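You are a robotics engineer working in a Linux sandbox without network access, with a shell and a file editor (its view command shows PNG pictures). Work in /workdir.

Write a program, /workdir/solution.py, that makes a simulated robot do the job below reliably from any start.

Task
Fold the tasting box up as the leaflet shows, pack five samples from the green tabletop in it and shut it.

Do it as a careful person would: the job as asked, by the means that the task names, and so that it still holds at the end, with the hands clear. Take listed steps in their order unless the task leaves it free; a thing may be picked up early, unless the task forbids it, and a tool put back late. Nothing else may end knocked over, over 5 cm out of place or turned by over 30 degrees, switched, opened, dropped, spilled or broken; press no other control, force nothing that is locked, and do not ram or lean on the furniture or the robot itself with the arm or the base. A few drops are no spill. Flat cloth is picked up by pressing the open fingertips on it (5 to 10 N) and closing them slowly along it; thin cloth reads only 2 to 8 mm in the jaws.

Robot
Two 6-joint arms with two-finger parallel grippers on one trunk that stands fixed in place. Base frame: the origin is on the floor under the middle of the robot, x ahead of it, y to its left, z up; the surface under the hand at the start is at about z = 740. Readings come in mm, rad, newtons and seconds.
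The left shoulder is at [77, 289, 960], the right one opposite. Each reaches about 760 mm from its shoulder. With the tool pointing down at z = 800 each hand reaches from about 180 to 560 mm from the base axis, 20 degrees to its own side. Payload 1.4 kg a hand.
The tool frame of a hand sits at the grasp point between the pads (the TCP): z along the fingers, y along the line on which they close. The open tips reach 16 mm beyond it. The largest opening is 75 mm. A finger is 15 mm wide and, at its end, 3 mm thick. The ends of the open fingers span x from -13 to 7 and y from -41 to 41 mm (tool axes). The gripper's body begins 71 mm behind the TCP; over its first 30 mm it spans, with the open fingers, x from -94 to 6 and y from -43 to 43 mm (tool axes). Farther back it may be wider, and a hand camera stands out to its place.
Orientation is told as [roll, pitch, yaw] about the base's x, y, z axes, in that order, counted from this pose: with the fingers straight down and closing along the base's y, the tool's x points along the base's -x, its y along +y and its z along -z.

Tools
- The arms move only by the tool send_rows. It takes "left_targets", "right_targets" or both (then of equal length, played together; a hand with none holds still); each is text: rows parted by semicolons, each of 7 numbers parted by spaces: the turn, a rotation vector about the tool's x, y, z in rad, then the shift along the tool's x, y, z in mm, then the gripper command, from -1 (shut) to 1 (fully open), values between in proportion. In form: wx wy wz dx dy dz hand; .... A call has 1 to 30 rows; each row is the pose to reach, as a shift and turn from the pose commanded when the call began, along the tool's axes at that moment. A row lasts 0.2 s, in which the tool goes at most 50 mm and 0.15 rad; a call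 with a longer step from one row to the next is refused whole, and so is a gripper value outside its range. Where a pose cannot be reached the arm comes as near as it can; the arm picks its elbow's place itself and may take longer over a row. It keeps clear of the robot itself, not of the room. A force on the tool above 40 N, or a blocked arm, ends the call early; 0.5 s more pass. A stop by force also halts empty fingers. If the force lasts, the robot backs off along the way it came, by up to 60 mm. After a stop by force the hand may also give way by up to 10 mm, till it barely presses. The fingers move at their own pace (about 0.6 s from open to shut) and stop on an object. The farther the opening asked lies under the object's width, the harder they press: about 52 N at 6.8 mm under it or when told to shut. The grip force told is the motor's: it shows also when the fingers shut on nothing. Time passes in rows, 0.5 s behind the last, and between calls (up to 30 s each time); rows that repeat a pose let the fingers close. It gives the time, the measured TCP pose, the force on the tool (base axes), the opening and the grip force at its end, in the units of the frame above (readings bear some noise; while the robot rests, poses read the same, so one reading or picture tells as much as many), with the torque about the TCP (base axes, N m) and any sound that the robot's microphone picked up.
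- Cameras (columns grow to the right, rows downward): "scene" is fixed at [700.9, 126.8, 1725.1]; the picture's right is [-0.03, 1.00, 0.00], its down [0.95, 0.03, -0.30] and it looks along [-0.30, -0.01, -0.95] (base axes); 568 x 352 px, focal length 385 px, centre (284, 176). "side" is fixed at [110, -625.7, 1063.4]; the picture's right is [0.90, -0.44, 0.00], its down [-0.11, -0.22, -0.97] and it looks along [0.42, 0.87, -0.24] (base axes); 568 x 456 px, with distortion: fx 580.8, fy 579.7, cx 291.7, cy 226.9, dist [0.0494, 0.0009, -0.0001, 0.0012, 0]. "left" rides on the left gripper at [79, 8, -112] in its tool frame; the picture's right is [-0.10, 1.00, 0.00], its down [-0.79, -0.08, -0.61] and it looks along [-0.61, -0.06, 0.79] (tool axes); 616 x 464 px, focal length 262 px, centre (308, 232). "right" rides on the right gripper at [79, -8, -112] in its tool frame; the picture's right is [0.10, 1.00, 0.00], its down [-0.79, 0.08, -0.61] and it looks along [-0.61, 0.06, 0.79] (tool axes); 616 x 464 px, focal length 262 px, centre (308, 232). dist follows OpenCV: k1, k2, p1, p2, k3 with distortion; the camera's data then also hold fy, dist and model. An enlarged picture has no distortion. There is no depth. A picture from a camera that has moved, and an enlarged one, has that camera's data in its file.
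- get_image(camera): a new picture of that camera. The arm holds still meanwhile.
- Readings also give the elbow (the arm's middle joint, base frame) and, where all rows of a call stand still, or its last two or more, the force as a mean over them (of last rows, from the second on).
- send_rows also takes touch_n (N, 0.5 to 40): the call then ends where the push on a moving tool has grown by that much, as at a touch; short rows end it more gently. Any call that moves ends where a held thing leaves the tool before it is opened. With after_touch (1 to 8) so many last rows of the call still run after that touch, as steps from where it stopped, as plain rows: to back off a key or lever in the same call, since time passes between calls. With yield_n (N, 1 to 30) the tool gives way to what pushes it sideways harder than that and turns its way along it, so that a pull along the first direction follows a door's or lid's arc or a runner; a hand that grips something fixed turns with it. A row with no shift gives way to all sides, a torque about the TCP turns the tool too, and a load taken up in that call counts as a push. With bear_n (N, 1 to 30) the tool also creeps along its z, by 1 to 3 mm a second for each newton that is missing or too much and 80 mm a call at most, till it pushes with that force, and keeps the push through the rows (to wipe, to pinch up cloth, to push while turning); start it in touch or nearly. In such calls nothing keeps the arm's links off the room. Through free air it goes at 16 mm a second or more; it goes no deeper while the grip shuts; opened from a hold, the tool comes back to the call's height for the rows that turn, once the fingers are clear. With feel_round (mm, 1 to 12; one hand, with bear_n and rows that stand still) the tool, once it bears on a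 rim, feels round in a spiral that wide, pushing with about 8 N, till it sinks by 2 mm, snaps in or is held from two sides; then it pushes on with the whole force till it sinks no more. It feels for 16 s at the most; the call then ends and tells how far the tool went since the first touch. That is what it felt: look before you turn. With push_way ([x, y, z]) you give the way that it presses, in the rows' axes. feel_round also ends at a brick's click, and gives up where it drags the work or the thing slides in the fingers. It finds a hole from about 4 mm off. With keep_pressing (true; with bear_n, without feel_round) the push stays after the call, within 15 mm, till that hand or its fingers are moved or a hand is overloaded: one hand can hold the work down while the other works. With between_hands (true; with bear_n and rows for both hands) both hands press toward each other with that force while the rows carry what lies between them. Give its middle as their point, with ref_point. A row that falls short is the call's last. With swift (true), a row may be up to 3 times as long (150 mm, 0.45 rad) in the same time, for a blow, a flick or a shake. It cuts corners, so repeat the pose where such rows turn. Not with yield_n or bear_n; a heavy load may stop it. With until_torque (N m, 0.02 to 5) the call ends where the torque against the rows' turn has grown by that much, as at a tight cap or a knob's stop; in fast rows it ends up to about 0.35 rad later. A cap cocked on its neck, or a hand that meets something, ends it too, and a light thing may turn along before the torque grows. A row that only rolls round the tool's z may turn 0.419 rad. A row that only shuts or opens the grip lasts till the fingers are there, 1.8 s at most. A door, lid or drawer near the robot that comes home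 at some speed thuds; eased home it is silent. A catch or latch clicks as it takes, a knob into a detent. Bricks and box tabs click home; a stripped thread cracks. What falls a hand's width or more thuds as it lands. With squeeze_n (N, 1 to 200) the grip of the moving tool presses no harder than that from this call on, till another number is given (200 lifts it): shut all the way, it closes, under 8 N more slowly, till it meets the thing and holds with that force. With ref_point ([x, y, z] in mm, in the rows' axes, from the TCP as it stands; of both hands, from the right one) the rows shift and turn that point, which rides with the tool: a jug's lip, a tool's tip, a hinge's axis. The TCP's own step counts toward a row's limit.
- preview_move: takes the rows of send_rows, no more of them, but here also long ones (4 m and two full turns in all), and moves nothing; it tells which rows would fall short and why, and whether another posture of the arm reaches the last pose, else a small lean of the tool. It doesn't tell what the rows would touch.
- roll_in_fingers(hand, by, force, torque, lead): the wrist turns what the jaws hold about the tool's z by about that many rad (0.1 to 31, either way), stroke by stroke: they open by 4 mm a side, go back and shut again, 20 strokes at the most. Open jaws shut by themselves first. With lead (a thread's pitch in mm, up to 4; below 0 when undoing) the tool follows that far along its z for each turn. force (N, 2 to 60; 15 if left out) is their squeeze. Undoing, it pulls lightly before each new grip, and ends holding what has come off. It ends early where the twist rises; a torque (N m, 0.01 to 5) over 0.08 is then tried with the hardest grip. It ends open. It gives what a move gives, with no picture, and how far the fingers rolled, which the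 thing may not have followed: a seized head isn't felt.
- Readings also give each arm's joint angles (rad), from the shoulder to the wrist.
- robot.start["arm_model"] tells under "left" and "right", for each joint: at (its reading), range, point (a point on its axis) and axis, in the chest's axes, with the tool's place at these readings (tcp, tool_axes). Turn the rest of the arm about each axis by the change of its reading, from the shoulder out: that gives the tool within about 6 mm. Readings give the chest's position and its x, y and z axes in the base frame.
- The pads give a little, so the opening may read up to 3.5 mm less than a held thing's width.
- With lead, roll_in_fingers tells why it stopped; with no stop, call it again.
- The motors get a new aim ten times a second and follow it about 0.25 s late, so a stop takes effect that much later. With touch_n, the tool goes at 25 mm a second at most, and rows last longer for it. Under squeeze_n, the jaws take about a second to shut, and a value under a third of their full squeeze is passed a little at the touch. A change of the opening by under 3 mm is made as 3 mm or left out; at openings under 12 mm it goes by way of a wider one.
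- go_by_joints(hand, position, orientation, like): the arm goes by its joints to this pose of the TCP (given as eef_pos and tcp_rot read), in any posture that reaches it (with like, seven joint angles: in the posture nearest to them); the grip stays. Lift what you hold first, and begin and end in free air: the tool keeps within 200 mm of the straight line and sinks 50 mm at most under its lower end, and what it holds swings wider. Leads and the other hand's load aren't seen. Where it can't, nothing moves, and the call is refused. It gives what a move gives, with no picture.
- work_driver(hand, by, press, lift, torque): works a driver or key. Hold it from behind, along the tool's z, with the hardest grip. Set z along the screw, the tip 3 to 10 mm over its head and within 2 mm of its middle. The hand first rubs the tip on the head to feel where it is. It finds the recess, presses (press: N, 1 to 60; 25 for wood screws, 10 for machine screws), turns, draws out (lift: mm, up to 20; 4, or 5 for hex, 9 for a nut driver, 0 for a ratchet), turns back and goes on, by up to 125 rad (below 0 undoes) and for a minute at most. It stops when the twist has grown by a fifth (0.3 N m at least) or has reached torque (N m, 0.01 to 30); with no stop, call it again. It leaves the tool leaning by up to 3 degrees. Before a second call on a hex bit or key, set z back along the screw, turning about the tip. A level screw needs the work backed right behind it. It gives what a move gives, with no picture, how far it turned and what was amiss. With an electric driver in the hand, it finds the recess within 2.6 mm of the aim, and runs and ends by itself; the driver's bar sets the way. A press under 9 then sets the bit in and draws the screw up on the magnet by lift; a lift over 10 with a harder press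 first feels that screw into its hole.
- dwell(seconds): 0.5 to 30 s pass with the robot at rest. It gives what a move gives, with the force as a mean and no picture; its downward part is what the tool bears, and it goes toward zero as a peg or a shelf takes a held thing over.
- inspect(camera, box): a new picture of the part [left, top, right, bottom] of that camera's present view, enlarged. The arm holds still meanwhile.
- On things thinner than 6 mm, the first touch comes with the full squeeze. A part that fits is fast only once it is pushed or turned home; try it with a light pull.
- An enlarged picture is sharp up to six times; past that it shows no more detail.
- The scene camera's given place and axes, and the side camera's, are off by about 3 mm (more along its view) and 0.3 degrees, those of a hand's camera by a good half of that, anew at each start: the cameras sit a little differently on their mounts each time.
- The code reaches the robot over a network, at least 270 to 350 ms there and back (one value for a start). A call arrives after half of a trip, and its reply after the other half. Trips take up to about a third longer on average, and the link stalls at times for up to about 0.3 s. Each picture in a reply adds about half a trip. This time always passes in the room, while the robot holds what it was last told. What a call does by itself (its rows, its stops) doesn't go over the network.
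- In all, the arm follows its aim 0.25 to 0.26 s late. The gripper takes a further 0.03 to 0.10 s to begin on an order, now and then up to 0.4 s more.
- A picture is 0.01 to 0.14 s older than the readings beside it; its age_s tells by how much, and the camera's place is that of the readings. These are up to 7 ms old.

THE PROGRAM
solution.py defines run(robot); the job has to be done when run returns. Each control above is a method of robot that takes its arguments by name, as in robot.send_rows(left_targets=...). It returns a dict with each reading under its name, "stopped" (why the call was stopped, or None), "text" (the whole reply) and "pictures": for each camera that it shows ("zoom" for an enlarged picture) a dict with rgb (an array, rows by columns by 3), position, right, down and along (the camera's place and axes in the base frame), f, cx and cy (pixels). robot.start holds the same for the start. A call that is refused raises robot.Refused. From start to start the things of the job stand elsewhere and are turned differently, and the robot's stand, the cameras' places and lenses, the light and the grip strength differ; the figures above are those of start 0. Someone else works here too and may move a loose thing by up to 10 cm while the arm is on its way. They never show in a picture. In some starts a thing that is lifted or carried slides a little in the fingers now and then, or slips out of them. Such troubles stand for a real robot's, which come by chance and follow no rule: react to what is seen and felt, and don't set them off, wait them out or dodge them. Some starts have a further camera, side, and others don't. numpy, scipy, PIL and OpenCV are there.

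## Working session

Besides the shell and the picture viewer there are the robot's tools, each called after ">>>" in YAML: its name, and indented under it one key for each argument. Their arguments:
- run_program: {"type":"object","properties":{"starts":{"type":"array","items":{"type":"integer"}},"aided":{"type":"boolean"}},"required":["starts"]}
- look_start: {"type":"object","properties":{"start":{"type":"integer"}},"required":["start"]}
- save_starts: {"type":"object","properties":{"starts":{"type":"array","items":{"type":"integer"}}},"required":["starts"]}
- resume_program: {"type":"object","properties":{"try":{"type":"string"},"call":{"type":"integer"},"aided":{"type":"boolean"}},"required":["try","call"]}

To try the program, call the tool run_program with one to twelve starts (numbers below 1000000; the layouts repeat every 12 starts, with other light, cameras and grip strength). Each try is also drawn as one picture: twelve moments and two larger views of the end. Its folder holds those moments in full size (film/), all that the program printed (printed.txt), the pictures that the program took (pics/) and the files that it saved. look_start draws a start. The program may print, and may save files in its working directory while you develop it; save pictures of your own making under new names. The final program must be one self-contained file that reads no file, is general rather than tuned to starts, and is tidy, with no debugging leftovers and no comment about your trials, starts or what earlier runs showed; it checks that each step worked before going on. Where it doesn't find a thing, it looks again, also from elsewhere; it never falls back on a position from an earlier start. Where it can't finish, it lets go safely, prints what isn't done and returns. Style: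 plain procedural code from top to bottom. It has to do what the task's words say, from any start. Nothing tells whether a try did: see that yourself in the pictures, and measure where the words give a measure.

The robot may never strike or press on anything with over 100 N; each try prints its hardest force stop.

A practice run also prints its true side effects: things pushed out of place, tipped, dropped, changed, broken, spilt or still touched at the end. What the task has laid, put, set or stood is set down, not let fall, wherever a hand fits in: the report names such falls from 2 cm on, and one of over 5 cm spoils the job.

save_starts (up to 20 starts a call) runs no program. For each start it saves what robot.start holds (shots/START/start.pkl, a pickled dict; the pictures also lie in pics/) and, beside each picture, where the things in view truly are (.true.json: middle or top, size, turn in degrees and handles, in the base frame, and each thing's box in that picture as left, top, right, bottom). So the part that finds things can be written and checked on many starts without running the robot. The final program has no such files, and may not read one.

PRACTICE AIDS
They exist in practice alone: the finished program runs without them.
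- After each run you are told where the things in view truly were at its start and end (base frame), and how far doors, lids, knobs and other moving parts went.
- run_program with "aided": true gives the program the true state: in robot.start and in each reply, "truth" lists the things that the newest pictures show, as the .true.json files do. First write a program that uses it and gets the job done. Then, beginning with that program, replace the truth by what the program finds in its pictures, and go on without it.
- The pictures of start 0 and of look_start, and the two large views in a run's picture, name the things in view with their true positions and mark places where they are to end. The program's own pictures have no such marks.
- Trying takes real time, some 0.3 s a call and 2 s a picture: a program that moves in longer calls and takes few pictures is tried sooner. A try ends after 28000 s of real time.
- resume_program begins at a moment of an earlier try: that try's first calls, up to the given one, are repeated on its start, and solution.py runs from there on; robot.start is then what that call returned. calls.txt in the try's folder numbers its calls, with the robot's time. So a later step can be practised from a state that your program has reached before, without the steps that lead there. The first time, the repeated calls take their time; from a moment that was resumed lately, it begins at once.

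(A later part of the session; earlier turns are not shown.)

```bash
cd /workdir; cat dev/final/i_run.py; cat dev/final/e_look.py
```

```text
# ---------------------------------------------------------------- the job

def get_ready():
    """Finds the blank, the table and the samples, and learns how each arm's readings are off."""
    S.box, S.set, S.doubt, S.locked, S.packed = find_blank(), {}, (), {}, []
    survey(S.overview)
    find_samples(5)
    for hand in SIGN:
        for _ in range(3):
            fits, before = calibrate(hand), S.box
            S.box = find_blank()
            if fits and is_near(before, 3, 1):
                break
        else:
            raise Stuck(f'the {hand} arm could not be calibrated')
    find_samples(5)


STEPS = [('finding the things', get_ready), ('raising the sides', raise_sides),
         ('turning the ears in', turn_ears_in), ('folding the front wall', fold_front),
         ('raising the back wall', raise_back_wall), ('folding the wings and the flap', fold_wings_and_flap),
         ('packing the samples', pack_samples), ('shutting the lid', shut_lid)]


def do(step):
    """Each step begins from whatever state it finds, so one that was halted is simply taken up again."""
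    for _ in range(2):
        try:
            return step()
        except Halted as why:
            print(f'{why}; taking the step up again')
            let_go()
    step()


def run(robot):
    begin(robot)
    note_lenses(robot.start['pictures'])
    for done, (_, step) in enumerate(STEPS):
        try:
            do(step)
        except (Stuck, robot.Refused) as why:
            let_go()
            print(f'Stopped ({why}). Not done: ' + ', '.join(name for name, _ in STEPS[done:]))
            return
    print('The box is folded, packed and shut.')
# ---------------------------------------------------------------- looking

def limb(a, b, radius):
    ball = np.vstack([np.eye(3), -np.eye(3), block(*[(-0.58, 0.58)] * 3)]) * radius
    return np.vstack([a + ball, b + ball])


def robot_parts(hand, own_camera=False):
    """The convex parts of this hand and arm where they are now."""
    parts = [apply(here(hand), part) for part in hand_parts(opening(hand))]
    if own_camera:
        return parts[:-1]
    joints = chain(hand, joints_now(hand)[0])[1]
    return parts + [limb(a, b, 48) for a, b in zip(joints[1:4], joints[2:5])]


def take(camera, around=None):
    """A view from that camera without the robot in it, enlarged around these points if any are given."""
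    for hand, arm in S.arm.items():
        wait(hand, 2 * bool(arm.rows))
    play()
    if around is None:
        S.reply = {**S.reply, **S.robot.get_image(camera=camera)}
        picture = S.reply['pictures'][camera]
    else:
        size, pixels = np.array(S.lens[camera].size), project(S.lens[camera], around)
        half = size / 2 * np.clip((np.ptp(pixels, axis=0) / size).max(), 1 / 5, 1)
        middle = np.clip((pixels.min(0) + pixels.max(0)) / 2, half, size - half)
        part = [int(x) for x in (*(middle - half), *(middle + half))]
        S.reply = {**S.reply, **S.robot.inspect(camera=camera, box=part)}
        picture = S.reply['pictures']['zoom']
    view = make_view(picture, S.lens[camera].cast)
    view.camera = hand_camera(camera, *joints_now(camera)) if camera in SIGN else S.lens[camera].camera
    blank_out(view, [part for hand in SIGN for part in robot_parts(hand, hand == camera)], 7)
    return view


def note_lenses(pictures):
    S.lens = {}
    for camera in ('scene', L, R):
        picture = pictures[camera]
        S.lens[camera] = SimpleNamespace(cast=colour_cast(picture['rgb']), camera=camera_pose(picture), f=picture['f'],
                                         centre=np.array([picture['cx'], picture['cy']]), size=picture['rgb'].shape[1::-1])


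def hand_camera(hand, q, drag=0, errors=None):
    e = S.arm[hand].errors if errors is None else errors
    return true_tool(hand, q, drag, e) @ S.arm[hand].mount @ from_vector(np.r_[e[24:27] / 1000, e[27:30]])


def surroundings(shape, thing, margin):
    points = placed(shape, thing, shape.rim[::4])
    return np.vstack([points + offset for offset in margin * np.array([X, Y, -X, -Y])])


def borne_out(views, shape, thing, least):
    good, bad = agreement(views, shape, thing)
    return good >= least and bad < 0.22 * good


def find_blank():
    """The flat blank's place, as the scene camera shows it. Its size there puts the camera's height right."""
    for out in (0, 70, -40):
        for hand in SIGN:
            park(hand, out=out)
        S.overview = take('scene')
        for degrees in (45, 180):
            box = search([S.overview], BOX, dict(dict.fromkeys(CREASES, 0.0), x=430, y=90, yaw=0, tip=0), 260, degrees)
            box = refine([S.overview], BOX, box, dict(x=20, y=20, z=15, yaw=6), (8, 5, 3, 3))[0]
            if borne_out([S.overview], BOX, box, 120):
                view = take('scene', surroundings(BOX, box, 25))
                box = refine([view], BOX, box, dict(x=8, y=8, z=15, yaw=2), (8, 4, 3))[0]
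                S.overview.camera = S.lens['scene'].camera = shift(0, 0, -box.pop('z')) @ view.camera
                return box
    raise Stuck('the blank was not found')


def look(*hands, unsure=()):
    """Finds the box anew, by the scene camera and these hands' cameras; the creases in `unsure` may have any angle."""
    views = [take(hand) for hand in hands]
    for attempt in range(3):
        if attempt == 2:
            let_go()
            for hand in SIGN:
                park(hand)
            views = []
        views.append(take('scene', surroundings(BOX, S.box, 130 if attempt else 30)))
        box = search(views, BOX, S.box, 130 * attempt, 40 * attempt) if attempt else S.box
        free = [name for name in CREASES + ['tip'] if (box[name] > 1 or name in S.doubt) and name not in S.locked]
        spread = dict(dict.fromkeys(free, 4), x=12, y=12, yaw=5)
        box = refine(views, BOX, box, spread, (16, 10, 6))[0]
        for name in unsure:
            angles = scan(views, box, name)
            box.update(angles)
            spread.update(dict.fromkeys(angles, 8))
        box = refine(views, BOX, box, spread, (8, 5, 3))[0]
        if borne_out(views, BOX, box, 60):
            moved, S.box = distance(box, S.box), box
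            return moved
    raise Stuck('the box was lost from sight')


# ---------------------------------------------------------------- the table and what lies on it

MAP = np.stack(np.meshgrid(np.arange(150, 850, 2.0), np.arange(-520, 560, 2.0), indexing='ij'), -1)


def from_above(view, image, z):
    """An image of the view as a map of the plane at this height over the table."""
    pixels = project(view, np.dstack([MAP, np.full(MAP.shape[:2], TABLE + z)])).astype(np.float32)
    return cv2.remap(image.astype(np.float32), pixels[..., 0], pixels[..., 1], cv2.INTER_LINEAR)


def large_parts(mask, width, area):
    labels = ndimage.label(ndimage.binary_opening(mask, np.ones((3, 3)), width // 4))[0]
    return (np.bincount(labels.ravel())[labels] * 4 > area) & (labels > 0)


def survey(view):
    """Notes the tabletop's outline, and the large things on it that are to be kept clear of."""
    green = large_parts(from_above(view, view.green, 0) > 0.5, 8, 6000)
    corners = cv2.boxPoints(cv2.minAreaRect(MAP[green].astype(np.float32)))
    cut = [a + (b - a) * 85 / np.linalg.norm(b - a) for k in (1, -1) for a, b in zip(corners, np.roll(corners, k, 0))]
    S.table = cv2.convexHull(np.vstack([MAP[green], cut]).astype(np.float32))
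    cells = np.argwhere(green)[:, ::-1]
    hull = cv2.convexHull(np.vstack([cells, cells + (0, 75)]).astype(np.int32))
    inside = cv2.fillConvexPoly(np.zeros(green.shape, np.uint8), hull, 1) > 0
    other = view.clear * (1 - view.green) * (ndimage.binary_dilation(silhouette(view, BOX, S.box, 1), iterations=3) == 0)
    S.covered = large_parts(inside & (from_above(view, other, 0) > 0.5), 44, 9000)
    S.fixtures = MAP[S.covered & ~ndimage.binary_erosion(S.covered)]


def within_table(point):
    """How far inside the tabletop's outline this point lies."""
    return cv2.pointPolygonTest(S.table, (float(point[0]), float(point[1])), True)


def over_table(u, v, box=None):
    return within_table(apply(frame_of(box or S.box), (u, v, 0)))


def spot_samples(view):
    """The samples that this view shows on the green tabletop."""
    ground = from_above(view, view.green + view.card, 14)
    other = from_above(view, view.clear, 14) - ground
    a, b = np.meshgrid(*[np.arange(-60, 61, 2.0)] * 2, indexing='ij')
    yaws, scores = np.arange(-90, 90, 10), []
    for yaw in np.radians(yaws):
        u, v = np.abs(a * np.cos(yaw) + b * np.sin(yaw)), np.abs(b * np.cos(yaw) - a * np.sin(yaw))
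        core, ring = (u < 10) & (v < 30), (u < 26) & (v < 58) & ((u > 19) | (v > 50))
        inside, around = cv2.filter2D(other, -1, core / core.sum()), cv2.filter2D(ground, -1, ring / ring.sum())
        scores.append((inside + around) * (inside > 0.55) * (around > 0.76))
    best, found = np.max(scores, 0) * ~ndimage.binary_dilation(S.covered, iterations=5), []
    while best.max() > 0:
        i, j = np.unravel_index(best.argmax(), best.shape)
        fits = [refine([view], SAMPLE, dict(x=MAP[i, j, 0], y=MAP[i, j, 1], yaw=yaws[np.argmax(scores, 0)[i, j]] + turn),
                       dict(x=10, y=10, yaw=10), (6, 4, 3))[0] for turn in (0, 180)]
        sample = max(fits, key=lambda fit: np.subtract(*agreement([view], SAMPLE, fit)))
        local = apply(inv(frame_of(sample)), np.dstack([MAP, 0 * best]))
        best[(np.abs(local[..., 0]) < 22) & (np.abs(local[..., 1]) < 60)] = best[i, j] = 0
        if within_table(MAP[i, j]) > 0 and borne_out([view], SAMPLE, sample, 10):
            found.append(sample)
    return found


def find_samples(count):
    """Finds that many samples on the tabletop by the scene camera; if it misses one, the right hand's camera looks too."""
    S.samples = []
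    for spot in (None, (330, -200), (430, -120), (400, -330), (360, -40)):
        if spot:
            travel(R, tool((*spot, 230), 0, (-30, 0), frame=shift(0, 0, TABLE)), 230)
        for view in [take('scene', block((200, 760), (-380, 80), [TABLE]))] + ([take(R)] if spot else []):
            for sample in spot_samples(view):
                u, v, _ = apply(inv(frame_of(S.box)), (sample['x'], sample['y'], 0))
                if (abs(u) > SIDE_U or abs(v) > WALL_V) and all(distance(sample, other) > 20 for other in S.samples):
                    S.samples.append(sample)
        if len(S.samples) >= count:
            return
    if not S.samples:
        raise Stuck('no sample was found on the tabletop')


def room_around(box, height=60):
    """The least distance from the box's parts under this height to the samples and the other things on the table."""
    points = placed(BOX, box, BOX.rim[::5])
    things = np.vstack([S.fixtures] + [placed(SAMPLE, sample, SAMPLE.rim)[:, :2] for sample in S.samples] + [(0, 0)])
    return cKDTree(things).query(points[points[:, 2] < TABLE + height, :2])[0].min()


# ---------------------------------------------------------------- calibration

def sighting_poses(hand, count):
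    """Poses of unlike postures from which this hand's camera sees much of the flat blank's outline."""
    random, lens = np.random.default_rng(0), S.lens[hand]
    outline = placed(BOX, S.box, outline_points(S.overview, BOX, S.box)[0])
    poses, joints = [], []
    while len(poses) < 12 * count:
        x, y, z, yaw, lean_x, lean_y = random.uniform((220, -100, 75, -130, -45, -45), (560, 380, 200, 130, 45, 45))
        T = tool((x, y, z), yaw, (lean_x, lean_y), frame=shift(0, 0, TABLE))
        hull = apply(T, CORNERS)
        if hull[:, 0].max() > S.box['x'] + 150 or hull[:, 2].min() < TABLE + 55 or room_behind(T) < 35:
            continue
        q, margin = solve_joints(hand, T)
        pixels = project(SimpleNamespace(camera=T @ S.arm[hand].mount, f=lens.f, centre=lens.centre), outline)
        seen = ((pixels > 20) & (pixels < np.array(lens.size) * (0.97, 0.52))).all(1)
        if margin > 0.12 and seen.mean() > 0.35 and np.hypot(x - 280, y + 480 * SIGN[hand]) > 330:
            poses.append(T)
            joints.append(q)
    apart = np.linalg.norm((np.array(joints)[:, None] - joints) * (2, 1.5, 1.5, 1, 1.5, 0.7), axis=2)
    chosen = [int(np.argmin(apart.sum(1)))]
    while len(chosen) < count:
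        chosen.append(int(apart[chosen].min(0).argmax()))
    for k in range(1, count):
        chosen[k:] = sorted(chosen[k:], key=lambda i: apart[chosen[k - 1], i])
    return [poses[i] for i in chosen]


def fit_errors(hand, sightings):
    """The arm's errors that best explain where its camera was found to be; also each sighting's misfit."""
    def misfits(scaled):
        errors, rows = USUAL_ERRORS + scaled * ERROR_SPREAD, []
        for q, drag, camera, weight in sightings:
            T = inv(frame_of(S.box)) @ hand_camera(hand, q, drag, errors) @ inv(camera) @ frame_of(S.box)
            rows.append(weight @ np.r_[T[:3, 3], np.degrees(turn_vector(T))])
        return np.array(rows)

    fit = least_squares(lambda x: np.r_[np.arcsinh(misfits(x).ravel() / 2) * 2, x],
                        (S.arm[hand].errors - USUAL_ERRORS) / ERROR_SPREAD, max_nfev=6)
    return USUAL_ERRORS + fit.x * ERROR_SPREAD, np.linalg.norm(misfits(fit.x), axis=1)


def calibrate(hand):
    """Learns the arm's errors from looks at the flat blank. Tells whether they fit together."""
    arm, sightings, misfit = S.arm[hand], [], None
    for T in sighting_poses(hand, 14):
        travel(hand, T, 75)
        wait(hand, 1)
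        view = take(hand)
        q, drag = joints_now(hand)
        box = search([view], BOX, S.box, 40, 9) if len(sightings) < 4 else S.box
        box, spread = refine([view], BOX, box, dict(x=25, y=25, z=20, tilt=4, roll=4, yaw=5), (24, 16, 10, 6, 4, 3))
        if borne_out([view], BOX, box, 60):
            axes = np.eye(6)
            axes[:3, :3] = frame_of(S.box)[:3, :3].T
            spread = axes @ spread @ axes.T + np.diag([0.4, 0.4, 0.4, 0.1, 0.1, 0.1]) ** 2
            sightings.append((q, drag, frame_of(S.box) @ inv(frame_of(box)) @ view.camera,
                              np.linalg.cholesky(np.linalg.inv(spread)).T))
            arm.errors, misfit = fit_errors(hand, sightings)
            arm.aim = true_tool(hand, arm.joints)
    park(hand, 120)
    return len(sightings) >= 8 and np.median(misfit) < 4
```

```bash
cd /workdir; cat dev/final/g_lid.py; cat dev/final/d_motion.py
```

```text
# ---------------------------------------------------------------- steps 6 and 7: back wall, wings, tuck flap
# The right hand holds the tray by its front wall and turns and tips it, so that the left hand gets at the lid.

def pointing(point, along, backs):
    """A tool at this point, its fingers pointing `along` and their broad backs turned toward `backs`."""
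    z = np.array(along) / np.linalg.norm(along)
    y = np.cross(backs, z) / np.linalg.norm(np.cross(backs, z))
    return pose(np.c_[np.cross(y, z), y, z], point)


TRAY_GRIP = tool((-42, -73, 14), 0, (-33, 0), frame=np.eye(4))
PINCHES = {'far wing': pointing((120, 243, 0), (-0.2, -1, 0), X), 'near wing': pointing((-121, 243, 0), (0.1, -1, 0), -X),
           'flap': pointing((45, 297, 0), (0.3, -1, 0), X)}
STAND_OFF = shift(0, 0, -42)
TRUNK_X = 165


def pinch_on(name, box, **angles):
    return panel_frames({**box, **angles})[name] @ PINCHES[name]


def box_top():
    return placed(BOX, S.box, BOX.rim)[:, 2].max() - TABLE


def hold_tray():
    """The right hand pinches the doubled front wall from above."""
    travel(R, shift(0, 0, 60) @ frame_of(S.box) @ TRAY_GRIP, 75, 36)
    if look(R) > 15:
        raise Halted('the box has moved')
    glide(R, shift(0, 0, 60) @ frame_of(S.box) @ TRAY_GRIP)
    settle(R)
    glide(R, frame_of(S.box) @ TRAY_GRIP, 10)
    wait(R, 1)
    pinch(R)
    S.grip = TRAY_GRIP


def tip_tray(degrees):
    for S.box['tip'] in np.linspace(S.box['tip'], degrees, 2 + int(abs(degrees - S.box['tip']) / 8))[1:].tolist():
        glide(R, frame_of(S.box) @ S.grip, 10, 0.06)


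def release_tray():
    tip_tray(0)
    S.grip = None
    wait(R, 2)
    wait(R, 3, 36)
    rise(R, 78, 20)


def look_at_tray(*hands, unsure=()):
    """Checks that the tray is still held, and notes how it lies in the fingers."""
    play()
    if not holds_card(R):
        S.grip, S.box['tip'] = None, 0
        raise Halted('the tray has slipped out of the fingers')
    look(*hands, unsure=unsure)
    if S.grip is None:
        raise Halted('the tray had to be put down')
    S.grip = inv(frame_of(S.box)) @ S.arm[R].aim


def bring_tray(handiest, tip, left_poses):
    """Takes the tray to a place at which, tipped, it leaves the left hand free to take left_poses(box), and tips it."""
    def suits(box, spare):
        margin, tipped = 0.02 + spare / 100, {**box, 'tip': tip}
        return (all(reachable(R, frame_of(b) @ TRAY_GRIP, margin) for b in (box, tipped))
                and all(reachable(L, T, margin) for T in left_poses(tipped)))

    for _ in range(3):
        park(L, box_top() + 25)
        play()
        if S.grip is None:
            hold_tray()
        tip_tray(0)
        goal = S.box if suits(S.box, 2) else best_place(suits, handiest)
        level = next(box for box in ({**goal, 'yaw': goal['yaw'] - less} for less in range(0, 180, 5))
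                     if placed(BOX, box, BOX.rim)[:, 0].min() > TRUNK_X)
        for box in (S.box, route(level), level, {**level, 'tip': tip}, {**goal, 'tip': tip}):
            glide(R, shift(0, 0, 3) @ frame_of(box) @ S.grip, 10, 0.055)
        S.box = {**goal, 'tip': tip}
        glide(R, frame_of(S.box) @ S.grip, rows=2)
        look_at_tray()
        if suits({**S.box, 'tip': 0}, -1):
            return
    raise Halted('the tray did not get to its place')


def take_panel(name):
    """The left hand comes up to the panel from its free end and pinches it; to the near wing it crosses the lowered lid."""
    tip, ready = S.box['tip'], pinch_on(name, S.box) @ STAND_OFF
    if name == 'near wing':
        ready = shift(25 * panel_frames(S.box)['lid'][:3, 2]) @ ready
        tip_tray(max(0, tip - 17))
        together()
    travel(L, ready, box_top() + 20, 62)
    together()
    tip_tray(tip)
    look_at_tray(L)
    glide(L, pinch_on(name, S.box) @ STAND_OFF, 15)
    settle(L)
    glide(L, pinch_on(name, S.box), 12)
    wait(L, 1)
    pinch(L)


def leave_panel(width):
    wait(L, 1)
    wait(L, 3, width)
    glide(L, S.arm[L].aim @ STAND_OFF, 15)
    look_at_tray(L, unsure=S.doubt)
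    tip_tray(0)
    together()


def raise_back():
    """The left hand holds the lid up by a wing while the tray is let down, and then bends the back wall upright."""
    def poses(box):
        return [pinch_on('far wing', box) @ STAND_OFF] + [pinch_on('far wing', box, tip=t, back=b, lid=l)
                                                          for t, b, l in ((0, 54, 0), (0, 104, -10))]

    def bend(tip, back, lid, force):
        S.box.update(tip=tip, back=back, lid=lid)
        frame, left, right = panel_frames(S.box)['lid'], pinch_on('far wing', S.box), frame_of(S.box) @ S.grip
        hinge, push = apply(frame, LID_V * Y), force * frame[:3, 2]
        glide(L, left, 50, 0.15, wrench(left, push, hinge), rows=5)
        glide(R, right, 50, 0.15, wrench(right, -push, hinge) + np.r_[-6 * Z * (tip == 0 < force), 0, 0, 0], rows=5)
        together()

    S.doubt, bent = ('back', 'lid'), S.box['back'] + S.box['lid']
    tip = max(0, 40 - bent)
    bring_tray((420, 120, 55), tip, poses)
    take_panel('far wing')
    for stage in ((30, 12, 0, 1.3), (20, 26, 0, 2), (10, 40, 0, 2.6), (0, 54, 0, 3.2), (0, 70, 0, 5), (0, 82, 0, 6),
                  (0, 94, -4, 7), (0, 104, -10, 8)):
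        if stage[1] > bent:
            bend(*stage)
    dwell(6)
    for stage in ((0, 75, 5, 0), (0, 55, 5, 0), (10, 41, 2, 0)):
        bend(*stage)
    leave_panel(62)


def raise_back_wall():
    park(R)
    find_samples(5)
    persist('raising the back wall', lambda: S.box['back'] > 30, raise_back)


def fold_panel(name, top, rest, seconds, slope, handiest):
    """Pinches a wing or the flap and turns it about its crease to `top`, from where it springs back to `rest`."""
    def poses(box):
        turned = [pinch_on(name, box, **{name: angle}) for angle in (S.box[name], rest, top / 2, top)]
        return turned + [T @ STAND_OFF for T in turned[:2]]

    S.doubt = (name,)
    bring_tray(handiest, np.clip(slope - S.box['back'] - S.box['lid'], 0, 40), poses)
    take_panel(name)
    for angle in np.linspace(S.box[name], top, 13)[1:]:
        glide(L, pinch_on(name, S.box, **{name: angle}), rad=0.12)
    wait(L, 3)
    dwell(seconds)
    S.set[name] = holds_card(L)
    for S.box[name] in np.linspace(top, rest, 6)[1:].tolist():
        glide(L, pinch_on(name, S.box), rad=0.14)
    leave_panel(30)


def fold_wings_and_flap():
    for name, least, *how in (('far wing', 76, 155, 88, 8, 56, (425, 115, 60)), ('near wing', 76, 155, 88, 8, 70, (425, 115, 60)),
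                              ('flap', 35, 102, 49, 0.5, 0, (420, 80, 0))):
        persist(f'folding the {name}', lambda: S.set.get(name) and S.box[name] > least, lambda: fold_panel(name, *how))
    park(L, box_top() + 25)
    release_tray()
# ---------------------------------------------------------------- moving
# Rows are queued for each arm and then played together. Each command lies beyond the pose that is wanted
# by what the joints' friction and the wanted push will take up in the soft joints.

STIFFNESS = np.array([80, 80, 80, 10, 10, 10.0])
FRICTION = np.array([5, 7.3, 7.2, 9, 9.3, 10.8]) / 1000
FRICTION_PER_LOAD, SAG_PER_LOAD = 0.11, np.array([0, 0, 0.05, 0.02, 0, 0])
CORNERS = np.vstack(hand_parts(75))


class Halted(Stuck):
    """A move that ended early or cannot be made."""


def begin(robot):
    S.robot, S.reply, S.arm, S.heard, S.grip = robot, robot.start, {}, '', None
    for hand in SIGN:
        command = read_pose(robot.start, hand)
        S.arm[hand] = SimpleNamespace(command=command, errors=USUAL_ERRORS, width=75.0,
                                      mount=inv(command) @ camera_pose(robot.start['pictures'][hand]))
        forget_rows(hand)
        S.arm[hand].lost = False


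def forget_rows(hand):
    arm = S.arm[hand]
    arm.command = read_pose(S.reply, hand)
    arm.aim, arm.joints, arm.rows, arm.lost = here(hand), joints_now(hand)[0], [], True
    arm.push, arm.slip, arm.trim = np.zeros(6), np.zeros(6), np.zeros(3)


def joints_now(hand):
    """The joint readings, and the way each motor pulls (-1 to 1)."""
    q = solve_joints(hand, read_pose(S.reply, hand))[0]
    return q, np.tanh((solve_joints(hand, S.arm[hand].command)[0] - q) / 0.005)


def here(hand):
    return true_tool(hand, *joints_now(hand))


def opening(hand):
    return S.reply[hand + '_gripper_width']


def room_behind(T):
    """How far a hand in this pose stays ahead of the robot's trunk."""
    x, _, z = apply(T, CORNERS).T
    return (x - np.interp(z, (820, 875, 910), (174, 166, 129))).min()


def reachable(hand, T, margin=0.03):
    q, spare = joints_for(hand, T)
    return spare > margin and room_behind(chain(hand, q)[0]) > 100 * margin


def wrench(T, force, point):
    """A force at a point (both in the base frame) as force and torque at the TCP of pose T."""
    return np.r_[force, np.cross(point - T[:3, 3], force)]


def glide(hand, T=None, mm=30, rad=0.13, push=None, width=None, rows=1, at=TIP):
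    """Queues a straight move of the tool's point `at`, in steps of mm and rad, building up a force there or a wrench."""
    arm = S.arm[hand]
    T = arm.aim if T is None else T
    push = np.zeros(6) if push is None else wrench(T, push, apply(T, at)) if len(push) == 3 else push
    arm.width = arm.width if width is None else width
    count = max(rows, steps(arm.aim, T, mm, rad))
    for part in np.arange(1, count + 1) / count:
        q, margin = joints_for(hand, shift(arm.trim) @ blend(arm.aim, T, part, at))
        if margin < -0.02:
            raise Halted(f'the {hand} hand cannot reach there')
        arm.slip, arm.joints = np.clip(arm.slip + (q - arm.joints) / 0.004, -1, 1), q
        torques, weight = jacobian(hand, q).T @ (arm.push + (push - arm.push) * part) / 1000, weight_torques(hand, q)
        friction = FRICTION + FRICTION_PER_LOAD * np.abs(weight - torques) / STIFFNESS - arm.errors[12:18] / 1000
        command = chain(hand, q + friction * arm.slip + (torques - SAG_PER_LOAD * weight) / STIFFNESS)[0]
        last, command = last_row(hand), shift(max(0, -room_behind(command)), 0, 0) @ command
        pieces = steps(last, command, 48, 0.145)
        arm.rows += [(blend(last, command, (k + 1) / pieces), arm.width) for k in range(pieces)]
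    arm.aim, arm.push = T, push


def last_row(hand):
    arm = S.arm[hand]
    return arm.rows[-1][0] if arm.rows else arm.command


def wait(hand, count, width=None):
    arm = S.arm[hand]
    arm.width = arm.width if width is None else width
    arm.rows += [(last_row(hand), arm.width)] * count


def together():
    """Makes the rows that are queued next begin at the same time for both hands."""
    count = max(len(arm.rows) for arm in S.arm.values())
    for hand, arm in S.arm.items():
        wait(hand, count - len(arm.rows))


def play(squeeze=None):
    """Sends all queued rows."""
    while any(arm.rows for arm in S.arm.values()):
        arms = {hand: arm for hand, arm in S.arm.items() if arm.rows}
        count, call = min(30, max(len(arm.rows) for arm in arms.values())), {}
        for hand, arm in arms.items():
            rows, arm.rows = (arm.rows + arm.rows[-1:] * count)[:count], arm.rows[count:]
            moves = [(inv(arm.command) @ T, np.clip(width / 37.5 - 1, -1, 1)) for T, width in rows]
            call[hand + '_targets'] = ';'.join(' '.join(f'{x:.5f}' for x in (*turn_vector(T), *T[:3, 3], grip))
                                               for T, grip in moves)
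            arm.command = rows[-1][0]
        S.reply = S.robot.send_rows(**call, **({'squeeze_n': squeeze} if squeeze else {}))
        S.heard += str(S.reply.get('heard', ''))
        if S.reply['stopped'] or any('out of reach' in key for key in S.reply):
            for hand in S.arm if S.reply['stopped'] else arms:
                forget_rows(hand)
            raise Halted(S.reply['stopped'] or 'a pose was out of reach')


def dwell(seconds):
    play()
    S.reply = S.robot.dwell(seconds=seconds)


def settle(hand):
    """In free air: trims the commands till the readings show the fingertips at their aim."""
    arm = S.arm[hand]
    for _ in range(4):
        wait(hand, 2)
        play()
        miss = apply(arm.aim, TIP) - apply(here(hand), TIP)
        if np.linalg.norm(miss) < 2.5 or joints_for(hand, shift(arm.trim + miss) @ arm.aim)[1] < 0.01:
            return
        arm.trim = arm.trim + 0.7 * miss
        glide(hand)


def tip_height(T):
    return apply(T, TIP)[2] - TABLE


def rise(hand, height, mm=25):
    """Queues a move straight up, or as far up as the arm gets, till the fingertips are that high."""
    start = S.arm[hand].aim
    for up in np.arange(height - tip_height(start), 0, -10):
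        if joints_for(hand, shift(0, 0, up) @ start)[1] > 0.03:
            return glide(hand, shift(0, 0, up) @ start, mm)


def regain(hand):
    """After a halt the commanded pose is unknown: commands the present one anew."""
    arm = S.arm[hand]
    play()
    command = chain(hand, joints_for(hand, arm.aim)[0])[0]
    S.reply = S.robot.go_by_joints(hand=hand, position=command[:3, 3].tolist(),
                                   orientation=Rotation.from_matrix(command[:3, :3] @ DOWN).as_euler('xyz').tolist())
    arm.command, arm.slip, arm.lost = command, np.zeros(6), False


def swing(hand, T, width=None):
    """Queues a move by the joints, along which the fingertips sink no lower than on a straight line."""
    start = S.arm[hand].aim
    a, (b, margin) = joints_for(hand, start)[0], joints_for(hand, T)
    if margin < -0.02:
        raise Halted(f'the {hand} hand cannot reach there')
    count = max(steps(start, T, 42, 0.135), int(np.abs(b - a).max() / 0.135) + 1)
    for part in np.arange(1, count + 1) / count:
        P = true_tool(hand, a + (b - a) * part)
        up = max(0, tip_height(start) * (1 - part) + tip_height(T) * part - tip_height(P))
        clear = shift(max(0, min(30, room_behind(start), room_behind(T)) - room_behind(P)), 0, up) @ P
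        glide(hand, clear if joints_for(hand, clear)[1] > 0 else P, 50, 0.15, width=width)
    S.arm[hand].aim = T


def travel(hand, T, height=90, width=None):
    """Queues a move to T through free air, with the fingertips at least that high on the way."""
    rise(hand, height)
    S.arm[hand].trim = np.zeros(3)
    if S.arm[hand].lost:
        regain(hand)
    over = next((P for P in (shift(0, 0, up) @ T for up in np.arange(height - tip_height(T), 0, -10))
                 if joints_for(hand, P)[1] > 0.02), T)
    swing(hand, over, width)
    if over is not T:
        glide(hand, T)


def leaning(yaw, lean):
    """A tool that points down, turned by yaw, with its top leaning by (x, y) degrees."""
    return Rotation.from_rotvec([-lean[1], lean[0], 0], degrees=True).as_matrix() @ rot(Z, np.radians(yaw)) @ DOWN


def tool(point, yaw=0, lean=(0, 0), at=TIP, frame=None):
    """The pose with the tool's point `at` on a point of the box's frame."""
    return (frame_of(S.box) if frame is None else frame) @ pose(leaning(yaw, lean), point) @ shift(-np.asarray(at))


def lean_to_reach(hand, pose_for, least=0):
    """The least lean toward the robot, in degrees, at which the hand reaches pose_for(lean) with some to spare."""
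    return next((lean for lean in range(least, 46, 2) if reachable(hand, pose_for(lean), 0.06)), least)


def hovering(hand, T, by):
    """The pose T shifted by this vector, and leaning toward the arm's base as far as is needed to reach it."""
    tip = apply(T, TIP)
    axis = np.cross(tip - arm_base(hand), Z)

    def leant(lean):
        return shift(by) @ turn_about(tip, axis / np.linalg.norm(axis), lean) @ T

    return leant(lean_to_reach(hand, leant))


def way(*vector):
    """A vector along the box's axes, in the base frame."""
    return frame_of(S.box)[:3, :3] @ vector


def park(hand, height=190, out=0):
    s = SIGN[hand]
    travel(hand, tool((280, (480 + out) * s, 195), 40 * s, frame=shift(0, 0, TABLE)), height, 75)
```

```bash
cd /workdir; cat dev/final/f_fold.py
```

```text
# ---------------------------------------------------------------- steps 2 to 5: sides, ears, front wall

def let_go():
    """Drops what is queued, stops pushing, opens the jaws and draws the hands up, clear of the work and each other."""
    for hand, arm in S.arm.items():
        if arm.rows:
            forget_rows(hand)
    for hand in (R, L):
        for aside in (0, 0, 25, 40):
            arm = S.arm[hand]
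            try:
                if hand == R and S.grip is not None:
                    release_tray()
                elif tip_height(here(hand)) < 170 or arm.width < 10 or aside:
                    glide(hand, shift(0, aside * SIGN[hand], 0) @ arm.aim, rows=2)
                    wait(hand, 3, min(75, opening(hand) + 22))
                    if reachable(hand, arm.aim @ shift(0, 0, -45), 0):
                        glide(hand, arm.aim @ shift(0, 0, -45), 15)
                    rise(hand, 110)
                play(200)
                break
            except Halted:
                forget_rows(hand)
                S.grip = None if hand == R else S.grip


def persist(what, is_done, action, tries=4):
    """Repeats an action till it has worked."""
    for _ in range(tries):
        if is_done():
            return
        try:
            action()
        except Halted as why:
            print(f'{what}: {why}; looking again')
            let_go()
            look(unsure=S.doubt)
    if not is_done():
        raise Stuck(what)


def holds_card(hand):
    return 0.8 < opening(hand) < 12


def pinch(hand):
    wait(hand, 4, 0)
    play(200)
    if not holds_card(hand):
        raise Halted('the card was missed')


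def side(s):
    return END[s] + ' side'


def astride(s, x, z, lean=0, width=75, box=None):
    """The left hand's jaws across side s: the inner fingertip x outside the crease, the tool leaning inward."""
    return tool((s * (SIDE_U + x), 10, z), -90, (-s * lean, 0), fingertip(-s, width), frame_of(box or S.box))


def side_spread(s):
    """How far out from its crease the side's edge stands."""
    angle = np.radians(S.box[side(s)])
    return SIDE_HEIGHT * np.cos(angle) + CARD / 2 * np.sin(angle)


def stands_safe(box, spare=0):
    """Whether the blank's centre of gravity lies well within the tabletop."""
    return over_table(0, 65, box) > 34 + 4 * spare


def can_raise(s, box, spare=0):
    """Whether the side is in reach with its crease on the table; a flat one's edge must not lie along the table's edge."""
    on_the_brink = box[side(s)] < 15 and -8 - spare < over_table(s * 147, 10, box) < 14 + spare
    return (stands_safe(box, spare) and over_table(s * SIDE_U, 10, box) > spare - 4 and not on_the_brink
            and all(reachable(L, astride(s, *stance, box), 0.02 + spare / 70 + 0.13 * (stance[2] > 0))
                    for stance in ((-17, 0, -2, 75), (-17, 66, 0, 75), (-17, 0, 27, 50), (-48, 0, 25, 24))))


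def ear_grip(s, e, angle, box=None):
    """The left hand's pinch, from above, on an ear that is turned in by this angle."""
    frame = frame_of(box or S.box)
    reach, z, yaw = (30, 22, 90 * e) if s == NEAR else (44, 27, -90 * e)
    return (turn_about(apply(frame, (s * SIDE_U, e * EAR_V, 0)), Z, s * e * angle)
            @ tool((s * SIDE_U, e * (EAR_V + reach), z), yaw, at=(0, 0, 16), frame=frame))


def rock_side(s):
    """Catches the side's edge on one pad while the other fingertip presses the floor, and rocks the hand inward."""
    depth = min(30, 68 - side_spread(s))
    width = depth + side_spread(s) + 7
    overhang = -over_table(s * (SIDE_U + width - depth), 10)
    on_table = overhang < 5
    lean = -12 if overhang > 14 and reachable(L, astride(s, -depth, 0, -14), 0.05) else -2 if on_table else -5

    def pressing(T, inner, outer):
        return sum(wrench(T, -force * Z, apply(T, fingertip(k, width))) for k, force in ((-s, inner), (s, outer * on_table)))

    glide(L, astride(s, -depth, 40, lean, width), 20, width=width)
    glide(L, astride(s, -depth, 12, lean, width), 10)
    wait(L, 2)
    glide(L, astride(s, -depth, 3, lean, width), 3)
    glide(L, push=pressing(S.arm[L].aim, 4, 3))
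    wait(L, 1)
    play()
    width -= 7
    T = astride(s, -depth, 0, lean, width)
    glide(L, T, 3, push=pressing(T, 18, 5), width=0)
    wait(L, 6)
    play(14)
    x = s * apply(inv(frame_of(S.box)) @ here(L), fingertip(-s, opening(L)))[0] - SIDE_U
    most = next((lean for lean in range(37, 19, -2) if reachable(L, astride(s, x, 0, lean, 50), 0.14)), 19)
    for lean in np.linspace(lean + 12, most, 4):
        width, slant, force = opening(L) - 2, np.radians(max(0, lean - 20) * 0.7), np.interp(lean, (20, 50), (19, 11))
        glide(L, astride(s, x, 0, lean, width), 10, 0.028, force * way(s * np.sin(slant), 0, -np.cos(slant)),
              at=fingertip(-s, width))
        play()
        if S.reply['left_grasp_force'] < 2 or opening(L) < 30:
            break
    glide(L, push=-6 * Z, at=fingertip(-s, width))
    width = min(75, opening(L) + 14)
    glide(L, astride(s, x, 3, lean, width), rows=3, width=width, at=fingertip(-s, width))
    glide(L, astride(s, x, 8), 8, width=75)


def crease_side(s):
    """Pulls the half-raised side over toward the fingertip that presses the floor, and holds it there to set."""
    depth, inner = min(SIDE_HEIGHT - 5, 75 - side_spread(s)), fingertip(-s, 75)
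    glide(L, astride(s, 9 - depth, 65), 20, width=75)
    wait(L, 1)
    glide(L, astride(s, 9 - depth, 14), 10)
    glide(L, astride(s, -2 - depth, 11), 4)
    wait(L, 1)
    glide(L, astride(s, -2 - depth, 3), 3)
    glide(L, push=-16 * Z, at=inner, rows=2)
    wait(L, 1)
    play()
    x = s * apply(inv(frame_of(S.box)) @ here(L), inner)[0] - SIDE_U
    widths = np.linspace(70, np.clip(-x / 1.33 - 6, 22, 30), 11)
    for lean, width in zip((2, 4, 7, 11, 15, 19, 22, 25, 25, 25, 25), widths):
        glide(L, astride(s, x, 1, lean, width), 10, 0.1, -16 * Z, width, 2, fingertip(-s, width))
    wait(L, 3)
    play(200)
    dwell(10)
    for lean, width in zip(np.linspace(20, 0, 5), np.linspace(widths[-1] + 9, 75, 5)):
        glide(L, astride(s, x, 1, lean, width), 15, push=-5 * Z, width=width, at=fingertip(-s, width))
    glide(L, astride(s, x, 8), rows=2)
    glide(L, astride(s, x + 6, 66), 20)


def raise_side(s):
    """Works on a side, with a look before each stroke, till it stands up by itself."""
    name, creased = side(s), False
    S.doubt = (name,)
    for _ in range(12):
        travel(L, astride(s, -20, 66), 66, 75)
        moved = look(L, unsure=S.doubt)
        S.set[name] = creased and S.box[name] > 73
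        if moved > 25 or S.set[name] or not can_raise(s, S.box, -2):
            return
        if S.box[name] < 42:
            rock_side(s)
            S.box[name] += 12
        else:
            crease_side(s)
            creased, S.box[name] = True, 80


def is_up(s):
    return S.set.get(side(s), False) and S.box[side(s)] > 60


def side_grip(s, v=0, lean=0, box=None):
    return tool((s * SIDE_U, v, 15), -90, (0, lean), frame=frame_of(box or S.box))


def take_side(s, v=0, lean=0):
    """The left hand pinches a raised side from above."""
    travel(L, hovering(L, side_grip(s, v, lean), way(s * 6, 0, 55)), 70, 50)
    if look(L) > 15:
        raise Halted('the box has moved')
    glide(L, hovering(L, side_grip(s, v, lean), way(s * 6, 0, 55)))
    glide(L, shift(way(s * 6, 0, 0)) @ side_grip(s, v, lean), 15)
    glide(L, side_grip(s, v, lean), rows=3, width=0)
    pinch(L)


def best_place(suits, handiest):
    """The place nearest to the handiest one (x, y, yaw) at which the box has room and that suits with the most to spare."""
    x, y, yaw = handiest
    offsets = sorted(block(range(-30, 80, 5), range(-40, 100, 10), (0, 6, -6) if yaw > 30 else [0]).tolist(),
                     key=lambda by: np.linalg.norm(np.multiply(by, (1, 0.5, 3))))
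    places = [{**S.box, 'x': x + dx, 'y': y + dy, 'yaw': yaw + turn} for dx, dy, turn in offsets]
    rooms = [room_around(box) * stands_safe(box) for box in places]
    for least, spare in ((26, 7), (14, 4), (5, 2), (2, 0)):
        for box, room in zip(places, rooms):
            if room > least and suits(box, spare):
                return box
    raise Stuck('no room for the box on the table')


def route(goal):
    """A place on the way to the goal, by which the box keeps clearest of other things."""
    def between(a, b, part):
        return {**a, **{key: a[key] + (b[key] - a[key]) * part for key in PLACE}}

    def room(via):
        return min(room_around(between(a, b, part)) for a, b in ((S.box, via), (via, goal)) for part in (0.2, 0.4, 0.6, 0.8))

    return max([between(S.box, goal, 0.5), {**S.box, 'y': goal['y']}, {**goal, 'y': S.box['y']},
                {**S.box, 'y': goal['y'], 'yaw': goal['yaw']}], key=lambda via: min(room(via), 20))


def slide(goal):
    """Presses the box's floor with the shut fingers and slides it to the goal, without turning it."""
    def on_floor(box, z=3):
        return tool((-20, 35, z), -90, (-lean, lean / 2), frame=frame_of(box))

    S.doubt, via = (), route(goal)
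    lean = lean_to_reach(L, lambda lean: tool((-20, 35, 70), -90, (-lean, lean / 2)))
    travel(L, on_floor(S.box, 70), 70, 0)
    if look(L) > 15:
        return
    glide(L, on_floor(S.box, 14), 15)
    glide(L, on_floor(S.box), 4)
    glide(L, push=-8 * Z, rows=2)
    for box in (via, goal):
        ahead = on_floor(box)[:3, 3] - S.arm[L].aim[:3, 3]
        push = 5 * ahead / (np.linalg.norm(ahead) + 2) - 8 * Z
        glide(L, push=push, rows=2)
        glide(L, on_floor(box), 10, push=push)
    wait(L, 2)
    glide(L, rows=2)
    rise(L, 70)
    S.box.update({key: goal[key] for key in PLACE})
    look(L)


def carry(goal, s):
    """Moves the box to the goal by a raised side."""
    S.doubt, via = (), route(goal)
    take_side(s)
    for box in (S.box, via, goal):
        glide(L, shift(0, 0, 4) @ side_grip(s, box=box), 15, 0.06)
    glide(L, side_grip(s, box=goal), 4)
    wait(L, 2)
    wait(L, 3, 40)
    rise(L, 75)
    S.box.update({key: goal[key] for key in PLACE})
    look(L)


def move_box(goal):
    """Carries the box by the raised side that is best in reach, or else slides it."""
    def spare(s):
        return min(joints_for(L, shift(0, 0, up) @ side_grip(s, box=box))[1] for box in (S.box, goal) for up in (0, 55))

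    sides = [s for s in END if is_up(s) and spare(s) > 0.03]
    if sides:
        carry(goal, max(sides, key=spare))
    else:
        slide({**goal, 'yaw': S.box['yaw']})


def is_near(goal, mm, degrees):
    return distance(S.box, goal) < mm and abs(S.box['yaw'] - goal['yaw']) < degrees


def work_on_sides():
    down = [s for s in (FAR, NEAR) if not is_up(s)]
    ready = [s for s in down if can_raise(s, S.box)]
    if ready:
        raise_side(max(ready, key=lambda s: S.box[side(s)] > 8))
    elif len(down) == 1:
        move_box(best_place(lambda box, spare: can_raise(down[0], box, spare), (395, 160, 0)))
    else:
        slide(best_place(lambda box, spare: can_raise(FAR, box, spare), (395, 160, S.box['yaw'])))


def raise_sides():
    persist('raising the sides', lambda: is_up(NEAR) and is_up(FAR), work_on_sides, 20)


def is_handy(box, spare=0):
    """Whether the ears and the front wall can be folded with the box at this place."""
    return over_table(-75, -168, box) > 2 + spare / 2 and reachable(L, ear_grip(FAR, -1, 24, box), 0.03 + spare / 100)


def bring_to_work_place():
    goal = best_place(is_handy, (395, 160, 0))
    persist('moving the box', lambda: is_near(goal, 14, 5) and is_handy(S.box), lambda: move_box(goal))


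def ear(s, e):
    return f"{END[s]} {'front' if e < 0 else 'back'} ear"


def press_strip(s):
    """The right hand presses the inner wall's strip, at this end, to the table."""
    point, yaw, lean = ((78, -168), 20, (3, -32)) if s == FAR else ((-75, -168), 135, (-15, -38))
    lean = next(((lean[0] - more, lean[1]) for more in range(0, 40, 3)
                 if reachable(R, tool((*point, 40), yaw, (lean[0] - more, lean[1])))), lean)
    travel(R, tool((*point, 40), yaw, lean), 70, 0)
    glide(R, tool((*point, 14), yaw, lean), 15)
    settle(R)
    glide(R, tool((*point, 3), yaw, lean), 5)
    glide(R, push=-12 * Z, rows=3)


def turn_ear(s, e):
    """The left hand pinches an ear from above and turns it in about its upright crease, far enough for it to stay."""
    def turned(angle):
        return ear_grip(s, e, angle)

    name, S.doubt, top = ear(s, e), (ear(s, e),), 148 if s == NEAR else 141
    first = next((a for a in range(int(np.clip(S.box[name], 0, 60)), 63, 3) if reachable(L, turned(a), 0.04)), 24)
    out = way(s * (7 + 0.4 * max(0, first - S.box[name])), 0, 0)
    travel(L, hovering(L, turned(first), out + 55 * Z), 75, 56)
    if look(L) > 15:
        raise Halted('the box has moved')
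    glide(L, hovering(L, turned(first), out + 55 * Z))
    glide(L, shift(out) @ turned(first), 15)
    glide(L, turned(first), rows=3, width=0)
    pinch(L)
    for angle in np.linspace(first, top, 11)[1:]:
        glide(L, turned(angle))
    wait(L, 3)
    dwell(8 if e > 0 else 1)
    held = holds_card(L)
    for angle in np.linspace(top, 85, 5)[1:]:
        glide(L, turned(angle))
    wait(L, 1)
    wait(L, 3, 30)
    rise(L, 78)
    S.box[name] = 80 if held else 35


def work_on_ears():
    bring_to_work_place()
    holder = None
    for s, e in ((NEAR, -1), (NEAR, 1), (FAR, 1), (FAR, -1)):
        if S.box[ear(s, e)] < 60:
            if holder != (NEAR if (s, e) == (FAR, -1) else FAR):
                holder = NEAR if (s, e) == (FAR, -1) else FAR
                glide(R, rows=2)
                play()
                press_strip(holder)
                play()
            turn_ear(s, e)
    glide(R, rows=2)
    play()
    travel(R, tool((0, -230, 110), 0, (-15, -25)), 70, 75)
    look(L, unsure=EARS)


EARS = [ear(s, e) for s in END for e in (-1, 1)]


def turn_ears_in():
    persist('turning the ears in', lambda: min(S.box[name] for name in EARS) > 60, work_on_ears)


def raise_front():
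    """The left hand tips the blank up so that a right finger gets under the front strip, which it then swings up."""
    def under(v, z, u=35):
        return tool((u, v, z), 0, (-back, -45), fingertip(-1, 75))

    S.doubt = ('front',)
    take_side(NEAR, 42, 23)
    S.box['x'] += max(0, 8 - over_table(-SIDE_U, 42))
    back = lean_to_reach(R, lambda lean: tool((35, -68, 74), 0, (-lean, -45), fingertip(-1, 75)))
    grip = side_grip(NEAR, 42, 23)
    glide(L, shift(way(24, 0, 100)) @ grip, 15)
    travel(R, under(-255, 60, 5), 70, 75)
    together()
    glide(R, under(-215, 40, 5), 20)
    glide(R, under(-195, 32, 5), 12)
    glide(R, under(-165, 32, 5), 12)
    wait(R, 1)
    together()
    glide(L, grip, rows=12)
    glide(R, under(-150, 32), rows=12)
    glide(L, push=-15 * Z, rows=2)
    together()
    for angle in np.radians((45, 60, 75, 90)):
        normal = np.array([0, np.sin(angle), np.cos(angle)])
        _, v, z = (0, -WALL_V, 1.5) + 72 * np.array([0, -np.cos(angle), np.sin(angle)]) - 1.5 * normal
        glide(R, under(v, z), 8, push=way(*3 * normal), at=fingertip(-1, 75))
    wait(R, 2)
    for v, z in ((-120, 62), (-185, 55), (-225, 75)):
        glide(R, under(v, z), 14)
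    wait(R, 2)
    S.box['front'] = 40
    look(R, unsure=S.doubt)


def roll_front():
    """A right finger rolls the strip over the ears and down inside, while the left hand holds the near side upright."""
    def leading(v, z, lean, width):
        return tool((35, v, z), 0, (-back, lean), fingertip(1, width))

    def stroke(v, z, lean, width, inward, up):
        glide(R, leading(v, z, lean, width), 7, push=way(0, inward, up), width=width, at=fingertip(1, width))
        wait(R, int(v > -100))

    if not (S.arm[L].width == 0 and holds_card(L)):
        take_side(NEAR, 42, 23)
    grip, start = inv(frame_of(S.box)) @ S.arm[L].aim, S.box['y']
    while S.box['y'] > 70 and room_around({**S.box, 'y': S.box['y'] - 5}, 32) > 18:
        S.box['y'] -= 5
    if S.box['y'] < start:
        glide(L, shift(0, 0, 3) @ S.arm[L].aim, rows=2)
        glide(L, shift(0, 0, 3) @ frame_of(S.box) @ grip, 12)
    glide(L, frame_of(S.box) @ grip, push=-15 * Z, rows=3)
    travel(R, tool((35, -190, 66), 0, (-13, -32), fingertip(1, 16)), 80, 16)
    together()
    look(R, unsure=S.doubt)
    back = lean_to_reach(R, lambda lean: tool((35, -42, 60), 0, (-lean, -5), fingertip(1, 56)), 13)
    if S.box['inner'] < 30:
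        stages = ((-185, 58, -32, 16, 0, 0), (-158, 56, -32, 16, 0, 0), (-135, 68, -30, 34, 1, 1), (-108, 80, -28, 56, 1.5, 0.5),
                  (-82, 86, -25, 56, 3, 0), (-62, 84, -22, 56, 3, -2), (-47, 74, -16, 56, 2, -5), (-40, 60, -8, 60, 0, -7))
    else:
        stages = ((-140, 75, -36, 75, 0, 0), (-70, 71, -36, 75, 2, 0), (-34, 70, -36, 60, 4, 0), (-38, 56, -20, 52, 3, -4))
    for stage in stages:
        stroke(*stage)
    for force in (9, 15, 20, 24):
        stroke(-40, 42, -3, 60, -1, -force)
        play()
        if apply(inv(frame_of(S.box)) @ here(R), fingertip(1, 60))[2] < 42:
            break
    else:
        raise Halted('the inner wall does not go down')
    S.box.update(FRONT_SHAPES[-1])
    for stage in ((-45, 30, 0, 46, 0, -9), (-51, 20, 0, 35, 0, -7), (-56, 14, 0, 27, 0, -5)):
        stroke(*stage)
    glide(R, on_front(16), 3, width=0)
    wait(R, 4)
    play(200)


def on_front(z, yaw=0):
    back = lean_to_reach(R, lambda lean: tool((35, -73, 66), 0, (-lean, 0)), 13)
    return tool((35, -73, z), yaw, (-back, 0))


def lead_tabs_in():
    """Pinches the doubled wall, which sets the tabs over their slots, and pushes down while the pinch slackens and slips."""
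    wait(R, 3, 22)
    glide(R, on_front(28), 8)
    wait(R, 2)
    wait(R, 4, 0)
    play(200)
    glide(R, on_front(18), 2, push=-22 * Z, rows=6)
    for squeeze in (32, 24, 17, 12):
        wait(R, 5)
        play(squeeze)
        if 'click' in S.heard or tip_height(here(R)) < -5:
            break
    glide(R, on_front(12), rows=3)


def press_tabs_home():
    glide(R, on_front(68, 70), width=0)
    settle(R)
    for z, force in ((54, 4), (52, 16), (51, 23)):
        if 'click' not in S.heard:
            glide(R, on_front(z, 70), 2, push=-force * Z, rows=2)
            wait(R, 3)
            play()
    glide(R, on_front(68, 70), 8, rows=3)


def work_on_front():
    if S.box['front'] < 22:
        return raise_front()
    S.heard, S.doubt = '', ('front',)
    if S.box['front'] < 75:
        roll_front()
    else:
        travel(R, on_front(70), 70, 36)
        look(R, unsure=S.doubt)
        if S.box['front'] < 75:
            return
        glide(R, on_front(28), 10)
    for _ in range(2):
        if 'click' not in S.heard:
            lead_tabs_in()
    wait(R, 3, 30)
    glide(R, on_front(72), 15)
    if 'click' not in S.heard:
        look(R, unsure=S.doubt)
        if S.box['front'] < 75:
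            return
        press_tabs_home()
    if 'click' in S.heard:
        S.locked = {'front': 90, 'top': 83, 'inner': 97, **{name: 90 for s in END for name in (side(s), ear(s, -1))}}
        S.box.update(S.locked)
    travel(R, tool((30, -170, 110), 0, (-15, -25)), 80, 30)
    together()
    glide(L, rows=2)
    wait(L, 3, 30)
    rise(L, 80)
    look(L, R, unsure=() if S.locked else S.doubt)


def fold_front():
    persist('folding the front wall', lambda: S.locked, work_on_front, 7)
```

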